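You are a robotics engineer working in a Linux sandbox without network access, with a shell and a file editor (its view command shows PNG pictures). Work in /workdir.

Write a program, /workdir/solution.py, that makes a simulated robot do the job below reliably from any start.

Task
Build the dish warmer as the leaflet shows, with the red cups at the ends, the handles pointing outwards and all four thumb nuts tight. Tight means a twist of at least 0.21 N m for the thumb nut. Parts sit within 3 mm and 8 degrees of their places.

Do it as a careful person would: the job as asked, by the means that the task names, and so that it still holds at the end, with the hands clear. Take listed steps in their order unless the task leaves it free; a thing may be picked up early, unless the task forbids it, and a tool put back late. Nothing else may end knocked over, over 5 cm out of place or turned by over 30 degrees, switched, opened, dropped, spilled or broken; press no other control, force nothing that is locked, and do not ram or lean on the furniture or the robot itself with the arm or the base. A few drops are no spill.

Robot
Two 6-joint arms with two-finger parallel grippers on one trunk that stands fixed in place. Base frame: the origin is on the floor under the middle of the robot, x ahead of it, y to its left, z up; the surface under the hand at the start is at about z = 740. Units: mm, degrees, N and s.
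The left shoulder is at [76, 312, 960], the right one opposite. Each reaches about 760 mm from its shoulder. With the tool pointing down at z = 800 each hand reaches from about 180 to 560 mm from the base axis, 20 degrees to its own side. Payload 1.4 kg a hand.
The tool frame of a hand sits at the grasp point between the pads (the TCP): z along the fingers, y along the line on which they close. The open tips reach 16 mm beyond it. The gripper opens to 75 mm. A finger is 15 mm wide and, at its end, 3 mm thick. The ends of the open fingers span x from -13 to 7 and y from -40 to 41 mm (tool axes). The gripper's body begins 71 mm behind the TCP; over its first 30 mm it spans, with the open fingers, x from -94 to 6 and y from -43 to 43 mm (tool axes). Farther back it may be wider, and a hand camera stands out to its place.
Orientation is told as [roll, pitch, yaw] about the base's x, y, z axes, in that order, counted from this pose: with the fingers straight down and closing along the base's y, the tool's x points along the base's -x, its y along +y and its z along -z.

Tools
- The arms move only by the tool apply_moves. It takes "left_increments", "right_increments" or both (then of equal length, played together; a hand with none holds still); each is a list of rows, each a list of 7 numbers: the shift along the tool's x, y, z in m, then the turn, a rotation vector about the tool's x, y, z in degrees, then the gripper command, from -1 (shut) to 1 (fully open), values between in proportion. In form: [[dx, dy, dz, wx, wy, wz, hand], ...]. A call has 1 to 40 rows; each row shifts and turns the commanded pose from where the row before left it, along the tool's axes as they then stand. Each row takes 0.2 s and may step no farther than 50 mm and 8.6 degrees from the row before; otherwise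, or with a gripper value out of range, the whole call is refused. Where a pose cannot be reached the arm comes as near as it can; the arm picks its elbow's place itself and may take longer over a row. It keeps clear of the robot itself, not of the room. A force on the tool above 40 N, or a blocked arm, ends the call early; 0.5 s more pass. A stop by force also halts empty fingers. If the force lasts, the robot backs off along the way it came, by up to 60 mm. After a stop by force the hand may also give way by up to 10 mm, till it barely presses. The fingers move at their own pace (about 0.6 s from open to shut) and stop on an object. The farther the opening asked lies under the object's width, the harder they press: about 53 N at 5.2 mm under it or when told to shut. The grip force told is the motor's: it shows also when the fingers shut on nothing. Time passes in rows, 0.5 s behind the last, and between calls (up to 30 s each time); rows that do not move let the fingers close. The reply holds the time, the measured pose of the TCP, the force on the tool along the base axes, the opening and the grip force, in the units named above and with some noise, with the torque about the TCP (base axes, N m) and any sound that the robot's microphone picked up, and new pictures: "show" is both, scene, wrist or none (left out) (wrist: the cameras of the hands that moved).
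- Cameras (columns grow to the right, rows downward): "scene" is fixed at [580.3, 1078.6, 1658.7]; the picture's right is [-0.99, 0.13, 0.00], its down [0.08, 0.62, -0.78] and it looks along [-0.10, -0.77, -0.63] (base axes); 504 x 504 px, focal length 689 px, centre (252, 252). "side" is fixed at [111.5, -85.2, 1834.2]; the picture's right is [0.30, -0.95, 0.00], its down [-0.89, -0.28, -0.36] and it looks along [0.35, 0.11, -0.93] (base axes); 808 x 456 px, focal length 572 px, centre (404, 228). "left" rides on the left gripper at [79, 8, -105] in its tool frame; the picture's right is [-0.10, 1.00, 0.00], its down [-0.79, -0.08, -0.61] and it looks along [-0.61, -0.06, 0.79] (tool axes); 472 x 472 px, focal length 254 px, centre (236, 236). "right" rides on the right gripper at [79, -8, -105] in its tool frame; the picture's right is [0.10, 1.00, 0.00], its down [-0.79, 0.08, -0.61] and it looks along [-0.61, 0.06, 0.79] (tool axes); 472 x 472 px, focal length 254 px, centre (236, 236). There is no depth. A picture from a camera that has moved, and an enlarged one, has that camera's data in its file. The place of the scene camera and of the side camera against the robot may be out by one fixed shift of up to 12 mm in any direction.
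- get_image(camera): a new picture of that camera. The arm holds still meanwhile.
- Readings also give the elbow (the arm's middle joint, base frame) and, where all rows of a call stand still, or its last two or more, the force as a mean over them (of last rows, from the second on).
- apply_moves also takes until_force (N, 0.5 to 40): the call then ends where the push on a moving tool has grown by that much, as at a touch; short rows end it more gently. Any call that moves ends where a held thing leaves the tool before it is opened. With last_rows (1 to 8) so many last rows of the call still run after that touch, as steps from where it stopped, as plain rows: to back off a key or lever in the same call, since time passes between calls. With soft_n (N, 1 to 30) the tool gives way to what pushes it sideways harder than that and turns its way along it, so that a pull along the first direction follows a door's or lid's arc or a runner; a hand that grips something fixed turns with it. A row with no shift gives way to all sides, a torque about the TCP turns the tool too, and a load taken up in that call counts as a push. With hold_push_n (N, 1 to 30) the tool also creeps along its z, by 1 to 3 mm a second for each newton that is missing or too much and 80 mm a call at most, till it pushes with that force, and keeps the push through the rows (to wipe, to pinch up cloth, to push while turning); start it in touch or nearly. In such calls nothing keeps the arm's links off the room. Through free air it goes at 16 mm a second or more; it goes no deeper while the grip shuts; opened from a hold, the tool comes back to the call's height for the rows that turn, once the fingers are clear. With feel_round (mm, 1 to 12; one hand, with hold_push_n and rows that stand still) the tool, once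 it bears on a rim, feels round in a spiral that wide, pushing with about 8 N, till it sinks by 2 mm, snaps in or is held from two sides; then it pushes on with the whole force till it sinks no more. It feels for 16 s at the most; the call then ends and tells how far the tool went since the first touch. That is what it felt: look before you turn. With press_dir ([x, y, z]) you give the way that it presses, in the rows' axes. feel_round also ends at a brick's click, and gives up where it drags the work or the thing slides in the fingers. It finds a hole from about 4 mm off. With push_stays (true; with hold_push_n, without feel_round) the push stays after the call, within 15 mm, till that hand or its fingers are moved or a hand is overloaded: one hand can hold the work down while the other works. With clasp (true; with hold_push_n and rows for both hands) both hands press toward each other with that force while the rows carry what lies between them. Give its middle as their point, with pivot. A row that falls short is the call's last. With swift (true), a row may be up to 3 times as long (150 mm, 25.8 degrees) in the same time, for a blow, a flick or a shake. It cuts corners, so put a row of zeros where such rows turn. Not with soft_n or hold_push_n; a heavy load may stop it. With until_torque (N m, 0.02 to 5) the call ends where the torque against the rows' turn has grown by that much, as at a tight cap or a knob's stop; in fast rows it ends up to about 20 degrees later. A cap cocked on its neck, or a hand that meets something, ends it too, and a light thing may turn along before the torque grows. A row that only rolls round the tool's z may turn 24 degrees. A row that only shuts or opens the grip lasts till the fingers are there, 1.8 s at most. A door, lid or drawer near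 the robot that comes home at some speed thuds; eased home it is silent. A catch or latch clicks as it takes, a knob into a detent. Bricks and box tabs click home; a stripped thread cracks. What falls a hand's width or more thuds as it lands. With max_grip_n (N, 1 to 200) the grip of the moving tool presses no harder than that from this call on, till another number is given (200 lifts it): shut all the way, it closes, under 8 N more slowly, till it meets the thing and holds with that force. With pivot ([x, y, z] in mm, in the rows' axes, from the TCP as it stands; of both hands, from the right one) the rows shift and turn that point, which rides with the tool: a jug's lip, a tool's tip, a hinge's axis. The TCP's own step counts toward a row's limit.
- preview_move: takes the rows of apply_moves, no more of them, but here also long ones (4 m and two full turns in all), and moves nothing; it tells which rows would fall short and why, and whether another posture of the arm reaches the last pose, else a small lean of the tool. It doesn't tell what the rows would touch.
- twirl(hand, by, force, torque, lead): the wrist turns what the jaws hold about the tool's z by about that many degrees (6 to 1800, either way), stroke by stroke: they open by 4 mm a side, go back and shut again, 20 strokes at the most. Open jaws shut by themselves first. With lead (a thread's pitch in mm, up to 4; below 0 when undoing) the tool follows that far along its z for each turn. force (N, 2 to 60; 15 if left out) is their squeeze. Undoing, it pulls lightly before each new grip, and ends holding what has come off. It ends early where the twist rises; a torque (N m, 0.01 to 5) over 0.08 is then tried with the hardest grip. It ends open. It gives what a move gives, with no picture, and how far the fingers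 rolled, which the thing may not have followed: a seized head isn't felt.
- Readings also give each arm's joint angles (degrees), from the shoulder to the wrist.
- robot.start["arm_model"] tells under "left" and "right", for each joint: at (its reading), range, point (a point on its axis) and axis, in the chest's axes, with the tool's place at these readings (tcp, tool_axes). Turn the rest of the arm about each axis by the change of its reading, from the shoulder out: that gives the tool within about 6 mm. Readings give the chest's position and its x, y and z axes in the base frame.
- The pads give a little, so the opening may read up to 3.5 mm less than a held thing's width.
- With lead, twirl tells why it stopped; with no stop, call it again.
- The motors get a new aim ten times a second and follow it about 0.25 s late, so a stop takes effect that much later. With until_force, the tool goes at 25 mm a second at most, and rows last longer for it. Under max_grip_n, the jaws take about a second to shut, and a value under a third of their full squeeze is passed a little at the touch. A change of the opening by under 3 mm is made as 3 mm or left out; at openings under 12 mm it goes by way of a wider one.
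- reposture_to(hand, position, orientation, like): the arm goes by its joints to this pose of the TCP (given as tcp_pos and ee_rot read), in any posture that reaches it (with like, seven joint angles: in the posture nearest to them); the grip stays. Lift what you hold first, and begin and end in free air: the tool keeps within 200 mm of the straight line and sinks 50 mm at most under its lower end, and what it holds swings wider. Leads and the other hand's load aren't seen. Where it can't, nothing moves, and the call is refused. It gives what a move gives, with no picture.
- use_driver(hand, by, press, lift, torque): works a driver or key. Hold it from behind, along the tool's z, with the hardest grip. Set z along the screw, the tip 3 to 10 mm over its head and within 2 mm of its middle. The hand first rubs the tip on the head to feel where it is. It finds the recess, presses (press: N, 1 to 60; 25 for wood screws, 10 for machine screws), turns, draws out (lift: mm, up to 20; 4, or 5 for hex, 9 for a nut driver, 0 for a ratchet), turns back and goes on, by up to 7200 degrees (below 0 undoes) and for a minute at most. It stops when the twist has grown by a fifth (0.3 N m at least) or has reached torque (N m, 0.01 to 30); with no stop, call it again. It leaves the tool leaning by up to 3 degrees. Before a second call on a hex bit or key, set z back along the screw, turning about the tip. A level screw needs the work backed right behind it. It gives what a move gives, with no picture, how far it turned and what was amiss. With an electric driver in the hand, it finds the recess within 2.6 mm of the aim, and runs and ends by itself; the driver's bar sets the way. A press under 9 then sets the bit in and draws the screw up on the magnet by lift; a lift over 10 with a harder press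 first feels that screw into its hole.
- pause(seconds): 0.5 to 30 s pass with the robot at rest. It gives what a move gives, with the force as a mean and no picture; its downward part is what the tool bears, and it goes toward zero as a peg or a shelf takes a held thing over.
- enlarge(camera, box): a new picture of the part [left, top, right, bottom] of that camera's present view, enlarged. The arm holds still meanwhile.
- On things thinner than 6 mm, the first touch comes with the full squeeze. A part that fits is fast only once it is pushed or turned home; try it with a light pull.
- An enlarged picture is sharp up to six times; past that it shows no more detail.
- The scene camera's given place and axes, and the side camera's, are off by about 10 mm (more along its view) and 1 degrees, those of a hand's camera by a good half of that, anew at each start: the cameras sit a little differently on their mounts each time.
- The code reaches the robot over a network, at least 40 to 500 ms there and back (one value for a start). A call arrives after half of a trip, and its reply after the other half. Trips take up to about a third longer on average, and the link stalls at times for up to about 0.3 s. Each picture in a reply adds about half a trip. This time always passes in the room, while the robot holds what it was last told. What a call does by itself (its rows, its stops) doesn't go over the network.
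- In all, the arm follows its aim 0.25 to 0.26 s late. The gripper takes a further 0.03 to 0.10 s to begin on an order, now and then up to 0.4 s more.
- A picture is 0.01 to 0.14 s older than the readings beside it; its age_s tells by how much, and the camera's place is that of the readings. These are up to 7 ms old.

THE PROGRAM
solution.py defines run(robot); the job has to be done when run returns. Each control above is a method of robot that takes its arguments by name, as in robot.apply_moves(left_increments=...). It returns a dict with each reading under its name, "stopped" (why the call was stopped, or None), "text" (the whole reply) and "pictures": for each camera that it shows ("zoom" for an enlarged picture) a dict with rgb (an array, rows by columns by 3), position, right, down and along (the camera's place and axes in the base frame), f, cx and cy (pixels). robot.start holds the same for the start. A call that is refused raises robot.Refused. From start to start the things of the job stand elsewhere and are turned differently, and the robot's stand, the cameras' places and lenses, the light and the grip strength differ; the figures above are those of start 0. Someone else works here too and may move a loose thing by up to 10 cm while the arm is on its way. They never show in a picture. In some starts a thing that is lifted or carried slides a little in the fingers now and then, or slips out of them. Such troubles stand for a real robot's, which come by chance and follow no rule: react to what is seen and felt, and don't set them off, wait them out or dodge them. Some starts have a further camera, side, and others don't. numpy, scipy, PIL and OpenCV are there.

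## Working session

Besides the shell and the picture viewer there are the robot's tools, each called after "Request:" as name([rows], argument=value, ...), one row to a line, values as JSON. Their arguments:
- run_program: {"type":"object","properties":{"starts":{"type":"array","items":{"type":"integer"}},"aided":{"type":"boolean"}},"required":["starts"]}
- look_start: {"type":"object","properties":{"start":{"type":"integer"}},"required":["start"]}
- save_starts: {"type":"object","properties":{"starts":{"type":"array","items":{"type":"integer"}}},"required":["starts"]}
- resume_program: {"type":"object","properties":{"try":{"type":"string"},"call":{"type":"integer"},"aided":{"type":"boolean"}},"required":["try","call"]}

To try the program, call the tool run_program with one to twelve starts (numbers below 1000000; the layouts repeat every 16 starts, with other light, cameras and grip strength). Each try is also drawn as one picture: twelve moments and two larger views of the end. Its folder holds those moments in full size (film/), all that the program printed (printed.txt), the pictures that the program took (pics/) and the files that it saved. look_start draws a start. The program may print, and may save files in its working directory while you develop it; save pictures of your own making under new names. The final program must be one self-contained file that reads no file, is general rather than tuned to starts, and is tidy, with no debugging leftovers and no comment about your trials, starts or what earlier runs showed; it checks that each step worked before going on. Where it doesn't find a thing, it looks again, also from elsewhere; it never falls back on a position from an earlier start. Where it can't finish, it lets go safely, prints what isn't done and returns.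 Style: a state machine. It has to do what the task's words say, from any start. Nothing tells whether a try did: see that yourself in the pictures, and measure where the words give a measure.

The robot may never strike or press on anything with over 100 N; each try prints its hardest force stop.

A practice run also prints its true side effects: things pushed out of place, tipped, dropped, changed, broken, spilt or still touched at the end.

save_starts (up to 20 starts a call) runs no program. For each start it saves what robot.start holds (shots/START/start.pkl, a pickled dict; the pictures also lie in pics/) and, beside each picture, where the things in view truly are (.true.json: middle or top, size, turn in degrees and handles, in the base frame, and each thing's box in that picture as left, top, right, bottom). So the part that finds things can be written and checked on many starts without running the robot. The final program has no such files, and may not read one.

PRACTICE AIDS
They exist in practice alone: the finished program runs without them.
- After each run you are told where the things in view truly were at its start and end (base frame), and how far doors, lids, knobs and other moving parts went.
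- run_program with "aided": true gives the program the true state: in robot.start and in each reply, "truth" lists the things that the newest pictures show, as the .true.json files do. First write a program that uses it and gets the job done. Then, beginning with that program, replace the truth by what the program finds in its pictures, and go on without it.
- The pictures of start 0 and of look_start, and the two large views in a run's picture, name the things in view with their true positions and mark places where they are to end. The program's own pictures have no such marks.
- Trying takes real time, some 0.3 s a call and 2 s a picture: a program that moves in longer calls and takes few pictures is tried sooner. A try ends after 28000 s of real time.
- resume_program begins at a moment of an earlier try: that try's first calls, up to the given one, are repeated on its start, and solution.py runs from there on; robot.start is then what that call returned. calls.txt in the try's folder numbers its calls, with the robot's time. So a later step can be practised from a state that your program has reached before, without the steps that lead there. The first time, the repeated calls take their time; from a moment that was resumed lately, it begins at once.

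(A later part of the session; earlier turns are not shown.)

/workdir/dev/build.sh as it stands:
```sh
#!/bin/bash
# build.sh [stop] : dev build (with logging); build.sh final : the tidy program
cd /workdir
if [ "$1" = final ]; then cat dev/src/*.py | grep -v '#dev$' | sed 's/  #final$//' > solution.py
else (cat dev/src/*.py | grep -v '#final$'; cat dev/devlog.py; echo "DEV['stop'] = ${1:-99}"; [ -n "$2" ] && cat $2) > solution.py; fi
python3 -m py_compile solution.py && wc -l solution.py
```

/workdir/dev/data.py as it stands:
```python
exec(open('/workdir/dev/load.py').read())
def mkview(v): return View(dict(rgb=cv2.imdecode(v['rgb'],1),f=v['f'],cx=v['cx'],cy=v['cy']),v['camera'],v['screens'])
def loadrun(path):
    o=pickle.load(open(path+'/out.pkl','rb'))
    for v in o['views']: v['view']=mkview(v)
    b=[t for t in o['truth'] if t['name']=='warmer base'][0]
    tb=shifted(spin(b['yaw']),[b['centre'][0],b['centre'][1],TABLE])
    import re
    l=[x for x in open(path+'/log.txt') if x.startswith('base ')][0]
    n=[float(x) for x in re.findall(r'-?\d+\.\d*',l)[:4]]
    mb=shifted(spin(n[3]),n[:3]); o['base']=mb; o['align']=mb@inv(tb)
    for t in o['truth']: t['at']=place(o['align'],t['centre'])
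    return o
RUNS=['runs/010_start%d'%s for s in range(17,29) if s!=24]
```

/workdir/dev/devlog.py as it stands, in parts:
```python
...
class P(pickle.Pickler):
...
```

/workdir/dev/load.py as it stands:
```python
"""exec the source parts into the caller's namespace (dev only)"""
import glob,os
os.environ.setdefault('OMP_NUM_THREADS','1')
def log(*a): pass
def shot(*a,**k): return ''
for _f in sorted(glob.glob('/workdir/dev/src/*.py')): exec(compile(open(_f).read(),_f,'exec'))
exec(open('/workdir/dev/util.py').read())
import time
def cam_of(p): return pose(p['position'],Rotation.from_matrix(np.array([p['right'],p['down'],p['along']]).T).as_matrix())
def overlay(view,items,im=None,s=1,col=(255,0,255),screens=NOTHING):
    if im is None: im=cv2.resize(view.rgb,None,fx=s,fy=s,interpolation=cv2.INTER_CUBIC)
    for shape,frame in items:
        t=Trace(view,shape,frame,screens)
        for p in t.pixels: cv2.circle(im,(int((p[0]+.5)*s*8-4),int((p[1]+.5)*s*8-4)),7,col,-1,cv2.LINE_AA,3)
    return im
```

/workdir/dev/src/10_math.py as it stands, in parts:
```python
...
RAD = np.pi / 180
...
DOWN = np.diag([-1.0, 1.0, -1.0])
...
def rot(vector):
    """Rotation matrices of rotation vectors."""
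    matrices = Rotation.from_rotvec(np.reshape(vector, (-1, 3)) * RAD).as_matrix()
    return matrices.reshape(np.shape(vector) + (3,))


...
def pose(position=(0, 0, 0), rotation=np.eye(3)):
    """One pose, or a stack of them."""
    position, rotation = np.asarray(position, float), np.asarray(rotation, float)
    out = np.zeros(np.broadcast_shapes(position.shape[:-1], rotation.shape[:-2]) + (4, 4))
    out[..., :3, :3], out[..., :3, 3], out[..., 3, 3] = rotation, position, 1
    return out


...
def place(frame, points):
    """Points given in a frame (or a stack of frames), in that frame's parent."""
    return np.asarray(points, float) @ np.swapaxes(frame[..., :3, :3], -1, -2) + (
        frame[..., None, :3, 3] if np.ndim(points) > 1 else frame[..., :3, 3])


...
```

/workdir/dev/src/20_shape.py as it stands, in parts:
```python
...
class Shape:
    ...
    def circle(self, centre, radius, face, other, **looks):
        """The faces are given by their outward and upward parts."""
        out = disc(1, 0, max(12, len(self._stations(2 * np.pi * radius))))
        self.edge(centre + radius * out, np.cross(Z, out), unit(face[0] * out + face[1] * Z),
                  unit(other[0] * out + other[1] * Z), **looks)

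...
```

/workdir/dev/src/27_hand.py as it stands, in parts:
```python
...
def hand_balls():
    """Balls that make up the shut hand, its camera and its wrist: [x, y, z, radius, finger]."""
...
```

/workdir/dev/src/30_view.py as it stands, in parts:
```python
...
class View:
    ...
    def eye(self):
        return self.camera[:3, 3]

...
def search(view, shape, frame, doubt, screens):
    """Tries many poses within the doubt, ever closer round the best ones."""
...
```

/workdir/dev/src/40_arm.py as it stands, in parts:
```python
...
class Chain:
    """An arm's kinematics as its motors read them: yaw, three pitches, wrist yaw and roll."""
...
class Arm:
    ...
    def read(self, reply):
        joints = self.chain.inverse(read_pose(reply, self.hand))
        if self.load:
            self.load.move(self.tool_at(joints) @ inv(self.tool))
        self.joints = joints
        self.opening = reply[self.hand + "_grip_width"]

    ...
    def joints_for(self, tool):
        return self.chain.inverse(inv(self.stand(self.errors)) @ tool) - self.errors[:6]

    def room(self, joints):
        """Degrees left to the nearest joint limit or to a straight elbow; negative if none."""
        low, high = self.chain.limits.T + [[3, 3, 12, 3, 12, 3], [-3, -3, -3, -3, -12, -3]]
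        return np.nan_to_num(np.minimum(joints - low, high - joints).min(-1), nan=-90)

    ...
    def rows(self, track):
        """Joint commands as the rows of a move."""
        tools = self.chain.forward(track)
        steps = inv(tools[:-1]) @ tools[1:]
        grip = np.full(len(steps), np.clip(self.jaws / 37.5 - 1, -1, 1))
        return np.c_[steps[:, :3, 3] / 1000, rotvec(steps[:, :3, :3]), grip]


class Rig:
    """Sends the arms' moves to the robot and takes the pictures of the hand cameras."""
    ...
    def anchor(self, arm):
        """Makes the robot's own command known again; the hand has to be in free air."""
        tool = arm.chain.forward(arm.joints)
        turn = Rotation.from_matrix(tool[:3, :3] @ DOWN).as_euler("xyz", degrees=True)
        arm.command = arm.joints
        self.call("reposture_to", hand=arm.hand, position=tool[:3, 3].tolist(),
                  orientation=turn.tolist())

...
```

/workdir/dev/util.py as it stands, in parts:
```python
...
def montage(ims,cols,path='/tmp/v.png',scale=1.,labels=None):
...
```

View /workdir/runs/013_start21/film.png

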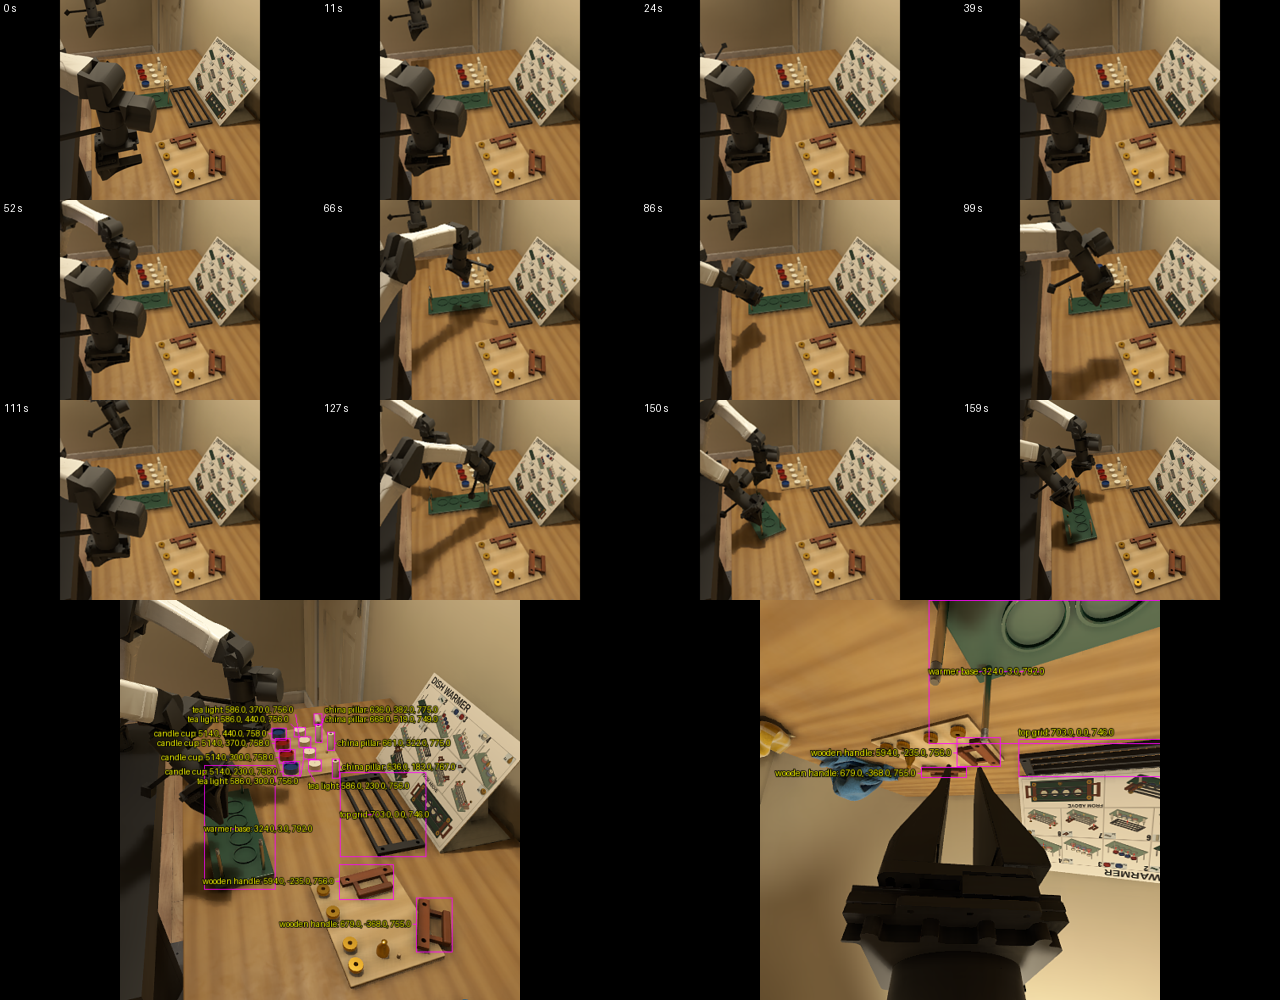

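```bash
cd /workdir && sed -n 1,3p runs/013*/calls.txt | cut -c1-300; sed -n 12,16p runs/013*/calls.txt | cut -c1-300; ls runs/013*/film; cat dev/util.py; cat dev/t_plan.py
```

```text
1 0.9 s reposture_to
2 2.8 s apply_moves
3 4.2 s apply_moves
12 13.5 s enlarge
13 16.8 s apply_moves
14 17.1 s get_image
15 23.5 s apply_moves
16 23.9 s enlarge
00_0s.png
01_11s.png
02_24s.png
03_39s.png
04_52s.png
05_66s.png
06_86s.png
07_99s.png
08_111s.png
09_127s.png
10_150s.png
11_159s.png
import pickle, numpy as np, cv2
from PIL import Image
np.set_printoptions(precision=2,suppress=True,linewidth=170)
def montage(ims,cols,path='/tmp/v.png',scale=1.,labels=None):
    H=max(i.shape[0] for i in ims); W=max(i.shape[1] for i in ims)
    rows=(len(ims)+cols-1)//cols
    M=np.zeros((rows*H,cols*W,3),np.uint8)
    for k,i in enumerate(ims):
        if i.ndim==2: i=np.dstack([i]*3)
        i=np.ascontiguousarray(np.clip(i,0,255).astype(np.uint8))
        if labels is not None: cv2.putText(i,str(labels[k]),(4,18),0,0.55,(0,255,255),2 if scale<0.8 else 1)
        M[k//cols*H:k//cols*H+i.shape[0],k%cols*W:k%cols*W+i.shape[1]]=i
    if scale!=1: M=cv2.resize(M,None,fx=scale,fy=scale,interpolation=cv2.INTER_AREA if scale<1 else cv2.INTER_CUBIC)
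    Image.fromarray(M).save(path)
def pics(run,tag):
    L=pickle.load(open(run+'/log.pkl','rb'))
    return [(c,p,r) for n,t,cmd,r in L if t==tag for c,p in r['pictures'].items()]
exec(open('/workdir/dev/data.py').read())
import sys
K=PARTS+BOARDS
WALLS=np.array([hull(corners((-200,-400,0),(125,400,1400))),hull(corners((750,-330,0),(900,330,1000)))])
def desc(arm,T): return 'lean %.0f q6 %.0f'%(angle(T[:3,2],-Z),arm.joints_for(T)[5])
for i in map(int,sys.argv[1:]):
    o=loadrun(RUNS[i]); st=pickle.load(open('shots/%d/start.pkl'%(int(RUNS[i][-2:])%16),'rb')); arms=[Arm(h,st) for h in HANDS]
    things=[Thing(K[a],b,None,c) for a,b,c in pickle.load(open('/tmp/found%d.pkl'%i,'rb')) if c>.585 or a==7]; base=Thing(BASE,o['base'])
    t=time.time()
    goals=[(shifted(spin(h),[x,y,TABLE]),abs(x-320)/400+abs(y)/300) for h in (-90,90) for x in range(270,351,10) for y in range(-40,41,10)]
    risk,holds,route=plan_shift(arms,base,goals,np.concatenate([solids_of(things),WALLS]))
    print(RUNS[i],'base',base.frame[:2,3],'%.0f'%heading(base.frame),'risk %.2f'%risk,route[-1][:2,3],'%.0f'%heading(route[-1]),'h',route[0][2,3]-740,[desc(a,base.frame@g) for a,g in holds.items()],'%.1fs'%(time.time()-t))
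    base.frame=route[-1]; filled=[]; s=''
    def without(x): return np.concatenate([solids_of([t for t in things+filled+[base] if t is not x]),WALLS])
    for seat in seats():
        t=time.time(); cand=[x for x in things if x.kind is seat.kind]
        if not cand: continue
        if seat.kind is GRID:
            g=cand[0]; goal=GRID.nearest(base.frame@seat.frame,g.frame); route=np.array([shifted(g.frame,30*Z),shifted(goal,60*Z),goal])
            r,h=plan_pair(arms,g,route,without(g)); s+=' GRID %s %.2f %s;'%(g.frame[:2,3].round(),r,[(desc(a,g.frame@x),x[:2,3].round()) for a,x in h.items()] if h else ''); th=g
        else:
          for k in range(3):
            p=plan_part(arms,cand,seat,base,without); th=p.thing
            s+=' %s %s %.2f %.0f/%.0f%s (%.0fs);'%(seat.kind.name[:3],p.arm.hand[0],p.risk,angle(p.pick[:3,2],-Z),angle(p.put[:3,2],-Z),'' if p.direct else ' relay',time.time()-t)
            if p.direct: break
            th.frame=p.put@inv(p.pick)@th.frame
        things.remove(th); filled.append(Thing(seat.kind,base.frame@seat.frame))
    print(s,flush=True)
```

```bash
cd /workdir && cat > dev/x3.py <<'EOF'
def run(robot):
    rig = Rig(robot); rig.last = {}
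    out = []
    rng = np.random.default_rng(1)
    for arm in rig.arms.values():
        rig.anchor(arm)
    arm = rig.arms['right']
    n = 0
    while n < 330:
        p = [rng.uniform(170, 340), rng.uniform(-520, 200), rng.uniform(760, 1020)]
        lean = rng.uniform(0, 60); az = rng.uniform(0, 360)
        R = rot(lean * np.array([np.cos(az * RAD), np.sin(az * RAD), 0])) @ rot(rng.uniform(0, 360) * Z) @ DOWN
        q = arm.joints_for(pose(p, R))
        if arm.room(q) <= 0: continue
        n += 1
        track = arm.command + np.outer(np.linspace(0, 1, 25), q - arm.command)
        try:
            r = robot.preview_move(right_increments=arm.rows(track).tolist())
            out.append((track, r['text']))
        except robot.Refused as e:
            out.append((track, 'REFUSED %s' % e))
    pickle.dump((out, robot.start['arm_model'], robot.start['chest position']), open('out.pkl', 'wb'))
EOF
dev/build.sh 99 dev/x3.py
```

```text
1993 solution.py
```

Request:
run_program(starts=[0])

```text
start 0: the program ran to its end; ended at 35 s after 332 calls; force stops 0; side effects: none; picture: runs/014_start0/film.png
truly, at the start (base frame, mm): warmer base middle [407.0, 44.0, 792.0], turned -9.0 degrees; top grid middle [653.0, 0.0, 746.0], turned -90.0 degrees; candle cup middle [464.0, 370.0, 758.0], turned -90.0 degrees; tea light middle [536.0, 440.0, 756.0], turned -90.0 degrees; candle cup middle [464.0, 440.0, 758.0], turned -90.0 degrees; tea light middle [569.0, 370.0, 756.0], turned -145.0 degrees; candle cup middle [415.0, 232.0, 754.0], turned -157.0 degrees; tea light middle [574.0, 285.0, 756.0], turned 91.0 degrees; candle cup middle [386.0, 304.0, 750.0], turned -173.0 degrees; tea light middle [536.0, 230.0, 756.0], turned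 -90.0 degrees; china pillar middle [584.0, 468.0, 775.0], turned -62.0 degrees; china pillar middle [663.0, 387.0, 749.0], turned -93.0 degrees; china pillar middle [644.0, 345.0, 767.0], turned 155.0 degrees; china pillar middle [656.0, 210.0, 749.0], turned -88.0 degrees; wooden handle middle [547.0, -238.0, 756.0], turned -88.0 degrees; wooden handle middle [561.0, -345.0, 756.0], turned 73.0 degrees
truly, at the end (base frame, mm): warmer base middle [407.0, 44.0, 792.0], turned -9.0 degrees; top grid middle [653.0, 0.0, 746.0], turned -90.0 degrees; candle cup middle [464.0, 370.0, 758.0], turned -90.0 degrees; tea light middle [536.0, 440.0, 756.0], turned -90.0 degrees; candle cup middle [464.0, 440.0, 758.0], turned -90.0 degrees; tea light middle [569.0, 370.0, 756.0], turned -145.0 degrees; candle cup middle [415.0, 232.0, 754.0], turned -157.0 degrees; tea light middle [574.0, 285.0, 756.0], turned 91.0 degrees; candle cup middle [386.0, 304.0, 750.0], turned -173.0 degrees; tea light middle [536.0, 230.0, 756.0], turned -90.0 degrees; china pillar middle [584.0, 468.0, 775.0], turned -62.0 degrees; china pillar middle [663.0, 387.0, 749.0], turned -93.0 degrees; china pillar middle [644.0, 345.0, 767.0], turned 155.0 degrees; china pillar middle [656.0, 210.0, 749.0], turned -88.0 degrees; wooden handle middle [547.0, -238.0, 756.0], turned -88.0 degrees; wooden handle middle [561.0, -345.0, 756.0], turned 73.0 degrees
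```

```bash
cd /workdir && cat > dev/t_body.py <<'EOF'
exec(open('/workdir/dev/data.py').read())
import re,collections
out,model,chest=pickle.load(open('runs/014_start0/out.pkl','rb'))
ch=Chain(model['right'],np.array(chest))
print(ch.points,ch.axes,ch.limits.T,ch.zero)
print(collections.Counter(re.sub(r'[-\d.]+','N',t)[:130] for _,t in out).most_common(8))
print([t for _,t in out if 'body' in t][0][:500])
EOF
python3 dev/t_body.py
```

```text
[[  59.8 -299.9  919.2]
 [  77.4 -309.5  960.1]
 [ 101.1 -322.4 1222.7]
 [ 322.3 -443.2 1234.5]
 [ 356.4 -461.9 1160.2]
 [ 321.3 -443.3 1125.2]] [[ 0.    0.    1.  ]
 [ 0.48  0.88  0.  ]
 [ 0.48  0.88  0.  ]
 [ 0.48  0.88  0.  ]
 [-0.88  0.48  0.01]
 [-0.01 -0.01 -1.  ]] [[-148.  -88.    2.  -88.    2. -118.]
 [ 173.  118.  175.   88.  178.  118.]] [-28.64   5.89  95.19  79.35  90.81 -27.9 ]
[('every row is in reach', 269), ("right hand would fall short: row N, N (row N: the arm would meet the robot's body; short by N mm and N degrees; no clear posture r", 21), ("right hand would fall short: row N (row N: the arm would meet the robot's body; short by N mm and N degrees; no clear posture reac", 17), ("right hand would fall short: row N, N, N, N (row N: the arm would meet the robot's body; short by N mm and N degrees; no clear pos", 8), ("right hand would fall short: row N, N, N (row N: the arm would meet the robot's body; short by N mm and N degrees; no clear postur", 7), ("right hand would fall short: row N, N, N, N, N (row N: the arm would meet the robot's body; short by N mm and N degrees; no clear ", 2), ("right hand would fall short: row N, N, N, N, N, N (row N: the arm would meet the robot's body; short by N mm and N degrees; no cle", 2), ("right hand would fall short: row N, N, N, N, N, N, N, N (row N: the arm would meet the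 robot's body; short by N mm and N degrees; ", 2)]
right hand would fall short: row 21, 22, 23, 24 (row 21: the arm would meet the robot's body; short by 8.0 mm and 3.0 degrees; no clear posture reaches the last pose from here)
```

```bash
cd /workdir && cat > dev/t_body.py <<'EOF'
exec(open('/workdir/dev/data.py').read())
import re,collections
out,model,chest=pickle.load(open('runs/014_start0/out.pkl','rb'))
ch=Chain(model['right'],np.array(chest))
def links(q):
    T=np.eye(4); L=[]
    for k,(axis,point) in enumerate(zip(ch.axes,ch.points)):
        L.append(place(T,point))
        turn=rot(axis*(q[k]-ch.zero[k])); T=T@pose(point-turn@point,turn)
    return np.array(L),T@ch.tool
bad=[];good=[]
for tr,t in out:
    m=re.search(r'\(row (\d+): the arm would meet.*?short by ([\d.]+) mm and ([\d.]+)',t)
    if m: k=int(m.group(1)); bad.append((tr[k],float(m.group(2)))); good+=list(tr[max(k-3,0):k])
    elif 'every row' in t: good+=list(tr[-2:])
    else: print(t)
B=hand_balls()[:24]
np.set_printoptions(precision=0)
for q,s in sorted(bad,key=lambda b:b[0][2])[::2]:
    L,T=links(q); P=place(T,B[:,:3]); k=(P[:,0]-B[:,3]).argmin()
    print(q,s,'cuff',L[3],'wr',L[4],'roll',L[5],'ball',k,P[k])
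print(np.array(good).min(0),np.array(good).max(0))
pickle.dump((good,bad),open('/tmp/gb.pkl','wb'))
EOF
python3 dev/t_body.py
```

```text
[ 75.  59.  57.  62. 113.   5.] 10.0 cuff [ 187.  176. 1043.] wr [198. 217. 971.] roll [202. 176. 937.] ball 3 [187. 179. 973.]
[ 72.  59.  66.  49. 107.  13.] 12.0 cuff [ 205.  158. 1003.] wr [219. 203. 933.] roll [219. 166. 896.] ball 0 [165.  61. 851.]
[  65.   55.   76.   74.   81. -109.] 10.0 cuff [258. 117. 994.] wr [260. 120. 911.] roll [233.  77. 896.] ball 7 [178.  38. 878.]
[ 81.  51.  81.  53. 141.  11.] 8.0 cuff [ 132.  141. 1002.] wr [137. 173. 924.] roll [158. 127. 906.] ball 3 [128. 135. 930.]
[ 78.  32.  99.  54.  99. -74.] 20.0 cuff [ 142.   76. 1072.] wr [149. 108. 995.] roll [146.  66. 964.] ball 3 [ 140.   70. 1002.]
[ 54.  38. 105.  50.  78.  75.] 4.0 cuff [ 282.    7. 1007.] wr [295.  24. 926.] roll [261. -10. 902.] ball 0 [145.  37. 909.]
[ 72.  36. 106.   1.  97. -69.] 23.0 cuff [ 174.   56. 1020.] wr [197. 128. 985.] roll [198. 117. 933.] ball 3 [186.  96. 964.]
[ 73.  30. 108.  55. 100. -78.] 24.0 cuff [ 165.   45. 1045.] wr [172.  66. 965.] roll [164.  20. 939.] ball 3 [160.  30. 977.]
[ 39.  40. 115.  76. 107.  17.] 7.0 cuff [332. -82. 967.] wr [ 308. -102.  889.] roll [ 274. -142.  898.] ball 0 [ 177. -185.  966.]
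[ 66.  29. 118.  53. 114. -95.] 21.0 cuff [ 197.    2. 1015.] wr [202.  12. 932.] roll [195. -38. 916.] ball 3 [185. -20. 949.]
[-51.  32. 120.  53.  83.  15.] 6.0 cuff [ 265. -554.  994.] wr [ 267. -556.  911.] roll [ 239. -514.  896.] ball 0 [ 192. -402.  927.]
[ 19.  34. 124.  64. 102.  -6.] 7.0 cuff [ 358. -197.  977.] wr [ 339. -203.  895.] roll [ 292. -227.  896.] ball 0 [ 198. -279.  960.]
[ 54.  23. 127.  54. 118.  90.] 12.0 cuff [ 236.  -60. 1022.] wr [240. -55. 938.] roll [ 225. -104.  926.] ball 0 [128. -73. 852.]
[ 64.  19. 128. -13. 125.  55.] 21.0 cuff [ 186.  -40. 1034.] wr [ 222.   32. 1009.] roll [237.  16. 961.] ball 3 [207.   6. 984.]
[ 20.  28. 131.  55.  80. -75.] 9.0 cuff [ 331. -203.  989.] wr [ 324. -205.  905.] roll [ 273. -217.  898.] ball 7 [ 218. -179.  879.]
[-20.   9. 134.  53. 115.  23.] 6.0 cuff [ 301. -388. 1063.] wr [ 317. -394.  981.] roll [ 268. -392.  961.] ball 0 [ 166. -320.  950.]
[ 67.  10. 137.  21. 118. -31.] 4.0 cuff [ 159.  -69. 1047.] wr [181. -19. 983.] roll [183. -55. 944.] ball 3 [163. -54. 978.]
[ -3. -14. 140.  55. 101.  18.] 8.0 cuff [ 249. -311. 1124.] wr [ 288. -314. 1050.] roll [ 249. -318. 1015.] ball 0 [ 134. -279.  982.]
[  28.  -47.  141.   70.  100. -106.] 3.0 cuff [ 126. -264. 1184.] wr [ 178. -237. 1124.] roll [ 156. -255. 1079.] ball 3 [ 143. -254. 1116.]
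[-41.  16. 142.  37.  71.  59.] 6.0 cuff [ 240. -459. 1008.] wr [ 253. -471.  926.] roll [ 226. -431.  905.] ball 3 [ 225. -447.  940.]
[-42.   4. 143.  43.  71. -88.] 10.0 cuff [ 224. -449. 1051.] wr [ 244. -467.  972.] roll [ 219. -428.  945.] ball 0 [ 135. -497.  882.]
[ 44.   3. 143.  17.  53. -69.] 8.0 cuff [ 218. -149. 1054.] wr [ 261. -108.  994.] roll [ 224. -113.  956.] ball 7 [168. -75. 943.]
[-49.  23. 146.   5.  52.  16.] 6.0 cuff [ 208. -472.  973.] wr [ 239. -507.  903.] roll [ 231. -465.  871.] ball 3 [ 211. -479.  902.]
[ 26. -28. 147.  34. 108.  16.] 8.0 cuff [ 185. -238. 1126.] wr [ 247. -208. 1078.] roll [ 234. -226. 1030.] ball 0 [ 143. -245.  945.]
[-34.   4. 150.  22.  91.  95.] 6.0 cuff [ 227. -411. 1029.] wr [ 264. -436.  958.] roll [ 233. -416.  920.] ball 3 [ 231. -414.  959.]
[-81. -64. 152.  62.  60.  55.] 5.0 cuff [  64. -324. 1146.] wr [  74. -395. 1102.] roll [  89. -374. 1056.] ball 3 [  67. -360. 1085.]
[-30.  -2. 153.  22.  94. -62.] 8.0 cuff [ 218. -390. 1037.] wr [ 260. -414.  969.] roll [ 228. -399.  929.] ball 0 [ 126. -467.  903.]
[ 70.   7. 155. -30. 117. -49.] 8.0 cuff [ 124. -125. 1007.] wr [153. -48. 987.] roll [167. -56. 937.] ball 3 [141. -74. 960.]
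[ 24. -12. 156.  30. 101. -50.] 5.0 cuff [ 203. -237. 1055.] wr [ 246. -219.  985.] roll [ 216. -239.  947.] ball 3 [ 210. -234.  985.]
[-49.   1. 160.   2.  68. -87.] 8.0 cuff [ 166. -423. 1013.] wr [ 204. -468.  954.] roll [ 196. -439.  911.] ball 0 [ 126. -517.  842.]
[ 34.   4. 163.  -9.  69. -65.] 15.0 cuff [ 187. -215.  998.] wr [ 240. -180.  943.] roll [ 213. -183.  898.] ball 3 [ 209. -202.  932.]
[ -79.  -61.   22.  -46.   32. -115.] [ 93.  73. 172.  85. 147. 115.]
```

```bash
cd /workdir && cat >> dev/t_body.py <<'EOF'
import matplotlib; matplotlib.use('Agg'); import matplotlib.pyplot as plt
fig,ax=plt.subplots(2,3,figsize=(15,9))
for qs,c in ((good,'g'),([b[0] for b in bad],'r')):
    F=[links(q) for q in qs]; L=np.array([f[0] for f in F]); T=np.array([f[1] for f in F]); cam=place(T,np.array([[79,0,-105.]]))[:,0]; qs=np.array(qs)
    ax[0,0].plot(L[:,5,0],L[:,5,2],c+'.'); ax[0,1].plot(cam[:,0],cam[:,2],c+'.'); ax[0,2].plot(qs[:,2],qs[:,3],c+'.')
    ax[1,0].plot(L[:,5,0],L[:,5,1],c+'.'); ax[1,1].plot(T[:,0,3],T[:,2,3],c+'.'); ax[1,2].plot(L[:,4,0],L[:,4,2],c+'.')
for a,t in zip(ax.ravel(),['roll x z','cam x z','q3 q4','roll x y','tcp x z','wr x z']): a.set_title(t)
plt.tight_layout(); plt.savefig('/tmp/v.png',dpi=70)
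EOF
python3 dev/t_body.py >/dev/null
```

```text
Traceback (most recent call last):
  File "/workdir/dev/t_body.py", line 24, in <module>
    import matplotlib; matplotlib.use('Agg'); import matplotlib.pyplot as plt
    ^^^^^^^^^^^^^^^^^
ModuleNotFoundError: No module named 'matplotlib'
```

View /tmp/v.png

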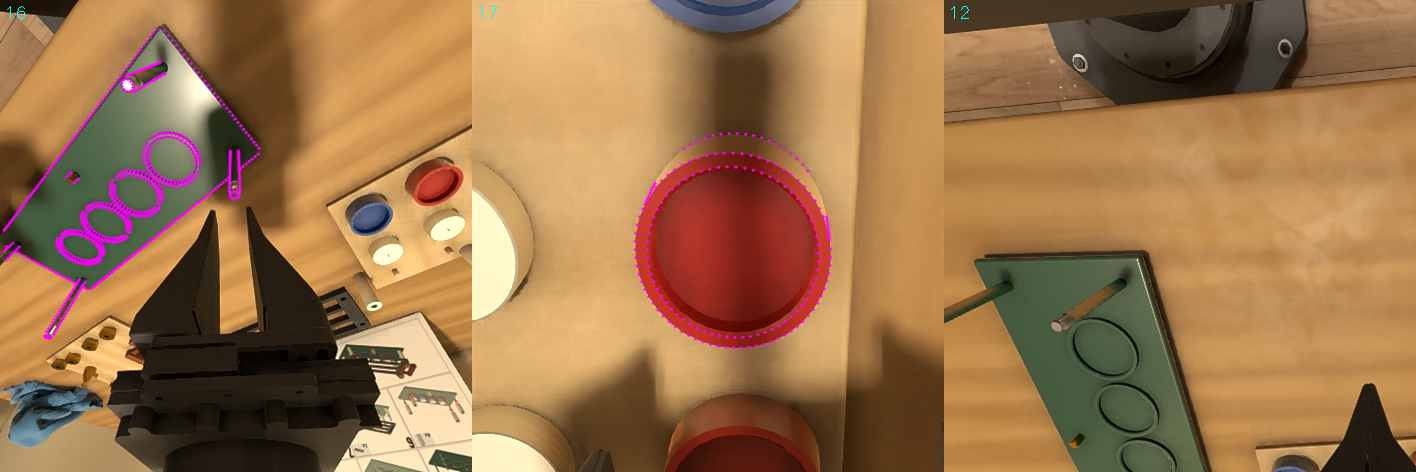

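```bash
cd /workdir && sed -i '/^import matplotlib/,$d' dev/t_body.py && cat >> dev/util.py <<'EOF'
def scatter(sets,title='',size=420):
    im=np.full((size,size,3),255,np.uint8); A=np.vstack([s for s,_ in sets]); lo,hi=A.min(0),A.max(0)
    for s,c in sets:
        for p in (s-lo)/(hi-lo+1e-9)*(size-40)+20: cv2.circle(im,(int(p[0]),size-int(p[1])),2,c,-1)
    cv2.putText(im,'%s x %.0f..%.0f y %.0f..%.0f'%(title,lo[0],hi[0],lo[1],hi[1]),(4,13),0,0.45,(0,0,0),1); return im
EOF
cat >> dev/t_body.py <<'EOF'
S=[[] for _ in range(6)]
for qs,c in ((good,(0,160,0)),([b[0] for b in bad],(255,0,0))):
    F=[links(q) for q in qs]; L=np.array([f[0] for f in F]); T=np.array([f[1] for f in F]); cam=place(T,np.array([[79,0,-105.]]))[:,0]; qs=np.array(qs)
    for s,d in zip(S,[L[:,5,::2],cam[:,::2],qs[:,2:4],L[:,5,:2],T[:,:3:2,3],L[:,4,::2]]): s.append((d,c))
montage([scatter(s,t) for s,t in zip(S,['roll x z','cam x z','q3 q4','roll x y','tcp x z','wr x z'])],3)
EOF
python3 dev/t_body.py >/dev/null
```

```text
(no output)
```

View /tmp/v.png

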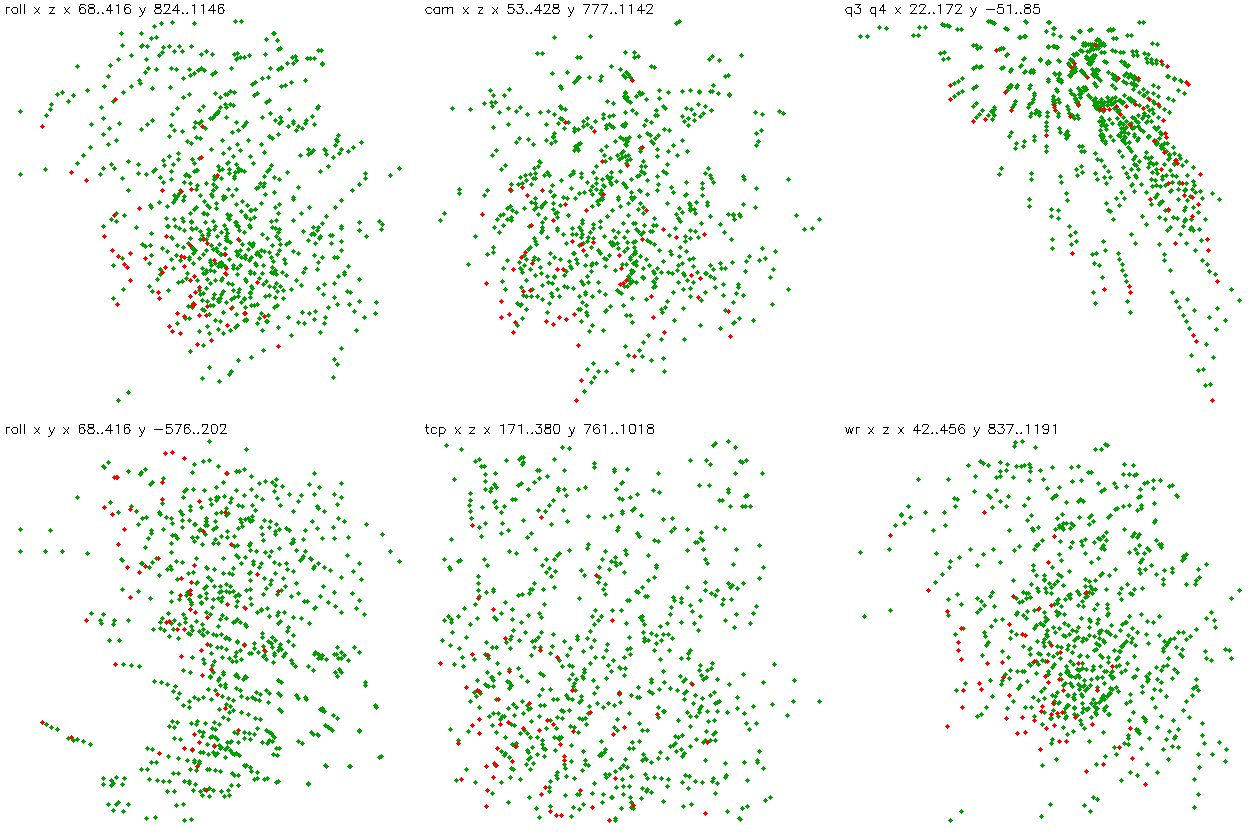

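```bash
cd /workdir && cat > dev/t_body2.py <<'EOF'
exec(open('/workdir/dev/t_body.py').read().split('B=hand_balls')[0])
from scipy.optimize import differential_evolution
B=hand_balls()
Q=np.array(good+[b[0] for b in bad]); y=np.r_[np.zeros(len(good)),np.ones(len(bad))]
F=[links(q) for q in Q]; L=np.array([f[0] for f in F]); T=np.array([f[1] for f in F])
H=place(T,B[:,:3])+B[:,4:]*37*T[:,None,:3,1]
def seg(a,b,n): return a[:,None]+(b-a)[:,None]*np.linspace(0,1,n)[:,None]
groups=dict(cam=(H[:,:2],B[:2,3]),hand=(H[:,2:24],B[2:24,3]),fing=(H[:,24::4],B[24::4,3]),wrist=(np.concatenate([seg(L[:,3],L[:,4],3),L[:,5:]],1),35),fore=(seg(L[:,2],L[:,3],6),25))
def dbox(P,x0,y0,z0):
    d=np.stack([P[...,0]-x0,abs(P[...,1])-y0,P[...,2]-z0],-1); return np.linalg.norm(np.maximum(d,0),axis=-1)+np.minimum(d.max(-1),0)
def dseg(P,a,b):
    a,b=a[:,None],b[:,None]; t=np.clip(np.sum((P-a)*(b-a),-1)/np.sum((b-a)**2,-1),0,1); return np.linalg.norm(P-a-t[...,None]*(b-a),axis=-1)
one=np.ones((len(Q),1))
feat={}
for g,(P,r) in groups.items():
    if g!='fore': feat[g+'-upper']=(dseg(P,L[:,1],L[:,2])-r).min(1)
    for s in (-1,1):
        if g!='fore' or s>0: feat[g+'-col%d'%s]=(dseg(P,one*[60,300*s,880],one*[60,300*s,960])-r).min(1)
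    if g in('cam','hand'): feat[g+'-fore']=(dseg(P,L[:,2],L[:,3])-r).min(1)
    feat[g+'-leftupper']=(dseg(P,one*[76,312,960],one*[94,326,1223])-r).min(1)
    for x0,y0,z0 in ((100,400,890),(100,100,1400),(100,400,700)): feat[g+'-box%d,%d'%(y0,z0)]=(dbox(P,x0,y0,z0)-r).min(1)
left=y>0
for k,v in feat.items():
    m=v[y==0].min(); hit=(v<m)&(y>0); left&=~hit
    if hit.sum(): print(k,'good min %.0f'%m,'explains',hit.sum())
print(left.sum())
np.set_printoptions(precision=0)
for i in np.flatnonzero(left)[:40]: print(Q[i],'tcp',T[i,:3,3],'cam',H[i,0],'roll',L[i,5],'wr',L[i,4])
EOF
python3 dev/t_body2.py
```

```text
cam-upper good min 40 explains 2
cam-box400,890 good min -11 explains 3
cam-box400,700 good min 103 explains 1
hand-upper good min 57 explains 2
hand-col-1 good min 74 explains 1
hand-col1 good min 134 explains 4
hand-leftupper good min 107 explains 1
hand-box400,890 good min 15 explains 5
fing-box400,700 good min 106 explains 3
wrist-col1 good min 143 explains 4
wrist-box400,890 good min 52 explains 7
fore-col1 good min 182 explains 3
fore-leftupper good min 159 explains 3
fore-box400,890 good min 88 explains 1
fore-box400,700 good min 245 explains 1
42
[ 34.   4. 163.  -9.  69. -65.] tcp [ 235. -157.  764.] cam [ 245. -276.  820.] roll [ 213. -183.  898.] wr [ 240. -180.  943.]
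[  65.   55.   76.   74.   81. -109.] tcp [232.  28. 767.] cam [340.  46. 839.] roll [233.  77. 896.] wr [260. 120. 911.]
[ 36.  47. 105.  68.  72. -19.] tcp [ 196. -153.  797.] cam [ 231. -197.  916.] roll [ 305. -107.  870.] wr [353. -85. 870.]
[ -8.   5. 146.  35. 119.   8.] tcp [ 192. -396.  820.] cam [ 134. -327.  915.] roll [ 257. -346.  932.] wr [ 301. -336.  958.]
[ 20.  28. 131.  55.  80. -75.] tcp [ 200. -263.  790.] cam [ 262. -340.  877.] roll [ 273. -217.  898.] wr [ 324. -205.  905.]
[ 39.  40. 115.  76. 107.  17.] tcp [ 192. -242.  848.] cam [ 177. -185.  966.] roll [ 274. -142.  898.] wr [ 308. -102.  889.]
[ 44.  19. 153. -28. 116.  61.] tcp [ 317. -106.  766.] cam [193. -76. 796.] roll [ 258. -132.  888.] wr [ 257. -112.  937.]
[ 64.  19. 128. -13. 125.  55.] tcp [310.  61. 853.] cam [179.  52. 855.] roll [237.  16. 961.] wr [ 222.   32. 1009.]
[ 45.  17. 138.  41. 115.   8.] tcp [ 212. -238.  811.] cam [ 138. -236.  919.] roll [ 229. -149.  916.] wr [ 251. -106.  936.]
[-20.   9. 134.  53. 115.  23.] tcp [ 186. -404.  851.] cam [ 166. -320.  950.] roll [ 268. -392.  961.] wr [ 317. -394.  981.]
[ 19.  34. 124.  64. 102.  -6.] tcp [ 192. -296.  830.] cam [ 198. -279.  960.] roll [ 292. -227.  896.] wr [ 339. -203.  895.]
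[  67.  -16.  143.   68.  110. -102.] tcp [ 200. -218.  904.] cam [ 253. -187. 1020.] roll [ 129. -167. 1011.] wr [ 137. -119. 1032.]
[ 38.  -9. 159.   6. 104.  36.] tcp [ 239. -179.  802.] cam [ 121. -182.  859.] roll [ 219. -185.  938.] wr [ 232. -164.  985.]
[-41.  20. 132.  64.  39. -89.] tcp [ 244. -323.  849.] cam [ 158. -423.  853.] roll [ 246. -425.  943.] wr [ 262. -475.  938.]
[  28.  -47.  141.   70.  100. -106.] tcp [ 227. -291.  966.] cam [ 243. -346. 1084.] roll [ 156. -255. 1079.] wr [ 178. -237. 1124.]
[ 62.  28. 118. -11. 104.  48.] tcp [291. 123. 832.] cam [171.  73. 857.] roll [256.  55. 948.] wr [ 250.   62. 1000.]
[ 41.  38. 106.  69.  43. -84.] tcp [189. -69. 826.] cam [ 275. -167.  842.] roll [285. -72. 924.] wr [337. -62. 923.]
[ 67.  10. 137.  21. 118. -31.] tcp [ 253. -101.  834.] cam [ 205. -178.  929.] roll [183. -55. 944.] wr [181. -19. 983.]
[ 64.  12. 136.  57. 123. -43.] tcp [ 226. -222.  876.] cam [ 214. -221. 1007.] roll [ 170. -119.  948.] wr [174. -67. 959.]
[  61.    6.  129.   47.   77. -102.] tcp [191. -69. 849.] cam [ 287. -100.  934.] roll [178. -68. 987.] wr [ 204.  -36. 1020.]
[ 26. -28. 147.  34. 108.  16.] tcp [ 266. -244.  897.] cam [ 143. -245.  945.] roll [ 234. -226. 1030.] wr [ 247. -208. 1078.]
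[-34.   4. 150.  22.  91.  95.] tcp [ 267. -387.  790.] cam [ 310. -320.  894.] roll [ 233. -416.  920.] wr [ 264. -436.  958.]
[-42.   4. 143.  43.  71. -88.] tcp [ 202. -410.  809.] cam [ 135. -497.  882.] roll [ 219. -428.  945.] wr [ 244. -467.  972.]
[ 69.  52.  71.  49. 135.  77.] tcp [318. 117. 813.] cam [190. 145. 830.] roll [257. 136. 936.] wr [247. 179. 966.]
[70. 28. 95. 44. 90. 39.] tcp [171.  88. 867.] cam [ 96.  27. 956.] roll [ 198.   82. 1002.] wr [ 209.  111. 1046.]
[ 43. -16. 156.  19.  93. -29.] tcp [ 230. -184.  829.] cam [ 176. -278.  903.] roll [ 202. -171.  963.] wr [ 219. -153. 1011.]
[ 24. -12. 156.  30. 101. -50.] tcp [ 225. -297.  822.] cam [ 184. -359.  930.] roll [ 216. -239.  947.] wr [ 246. -219.  985.]
[-51.  32. 120.  53.  83.  15.] tcp [ 202. -424.  798.] cam [ 192. -402.  927.] roll [ 239. -514.  896.] wr [ 267. -556.  911.]
[ 46.  13. 153.  15. 113. -56.] tcp [ 248. -246.  781.] cam [ 232. -290.  904.] roll [ 205. -169.  887.] wr [ 223. -130.  919.]
[-49.   1. 160.   2.  68. -87.] tcp [ 227. -463.  778.] cam [ 126. -517.  842.] roll [ 196. -439.  911.] wr [ 204. -468.  954.]
[  37.   16.  141.   32.   85. -110.] tcp [ 255. -186.  769.] cam [ 338. -226.  863.] roll [ 240. -159.  904.] wr [ 277. -135.  933.]
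[ 52.   5. 125.  51.  89.  -3.] tcp [ 197. -124.  873.] cam [ 154. -189.  979.] roll [ 225.  -88. 1003.] wr [ 250.  -57. 1038.]
[ 72.  36. 106.   1.  97. -69.] tcp [272. 158. 824.] cam [301.  54. 898.] roll [198. 117. 933.] wr [197. 128. 985.]
[ 44.   3. 143.  17.  53. -69.] tcp [208. -65. 827.] cam [ 264. -180.  857.] roll [ 224. -113.  956.] wr [ 261. -108.  994.]
[ 26.   1. 142.  49.  94.  97.] tcp [ 204. -193.  826.] cam [ 195. -104.  921.] roll [ 240. -216.  957.] wr [ 280. -194.  984.]
[ 54.  23. 127.  54. 118.  90.] tcp [ 211. -162.  801.] cam [128. -73. 852.] roll [ 225. -104.  926.] wr [240. -55. 938.]
[-30.  -2. 153.  22.  94. -62.] tcp [ 201. -437.  799.] cam [ 126. -467.  903.] roll [ 228. -399.  929.] wr [ 260. -414.  969.]
[ 56.   7. 123.  54.  96.  16.] tcp [ 189. -123.  873.] cam [ 122. -161.  980.] roll [ 216.  -79. 1001.] wr [ 236.  -42. 1033.]
[-49.  23. 146.   5.  52.  16.] tcp [ 277. -382.  771.] cam [ 186. -349.  860.] roll [ 231. -465.  871.] wr [ 239. -507.  903.]
[-41.  16. 142.  37.  71.  59.] tcp [ 239. -337.  804.] cam [ 253. -311.  932.] roll [ 226. -431.  905.] wr [ 253. -471.  926.]
```

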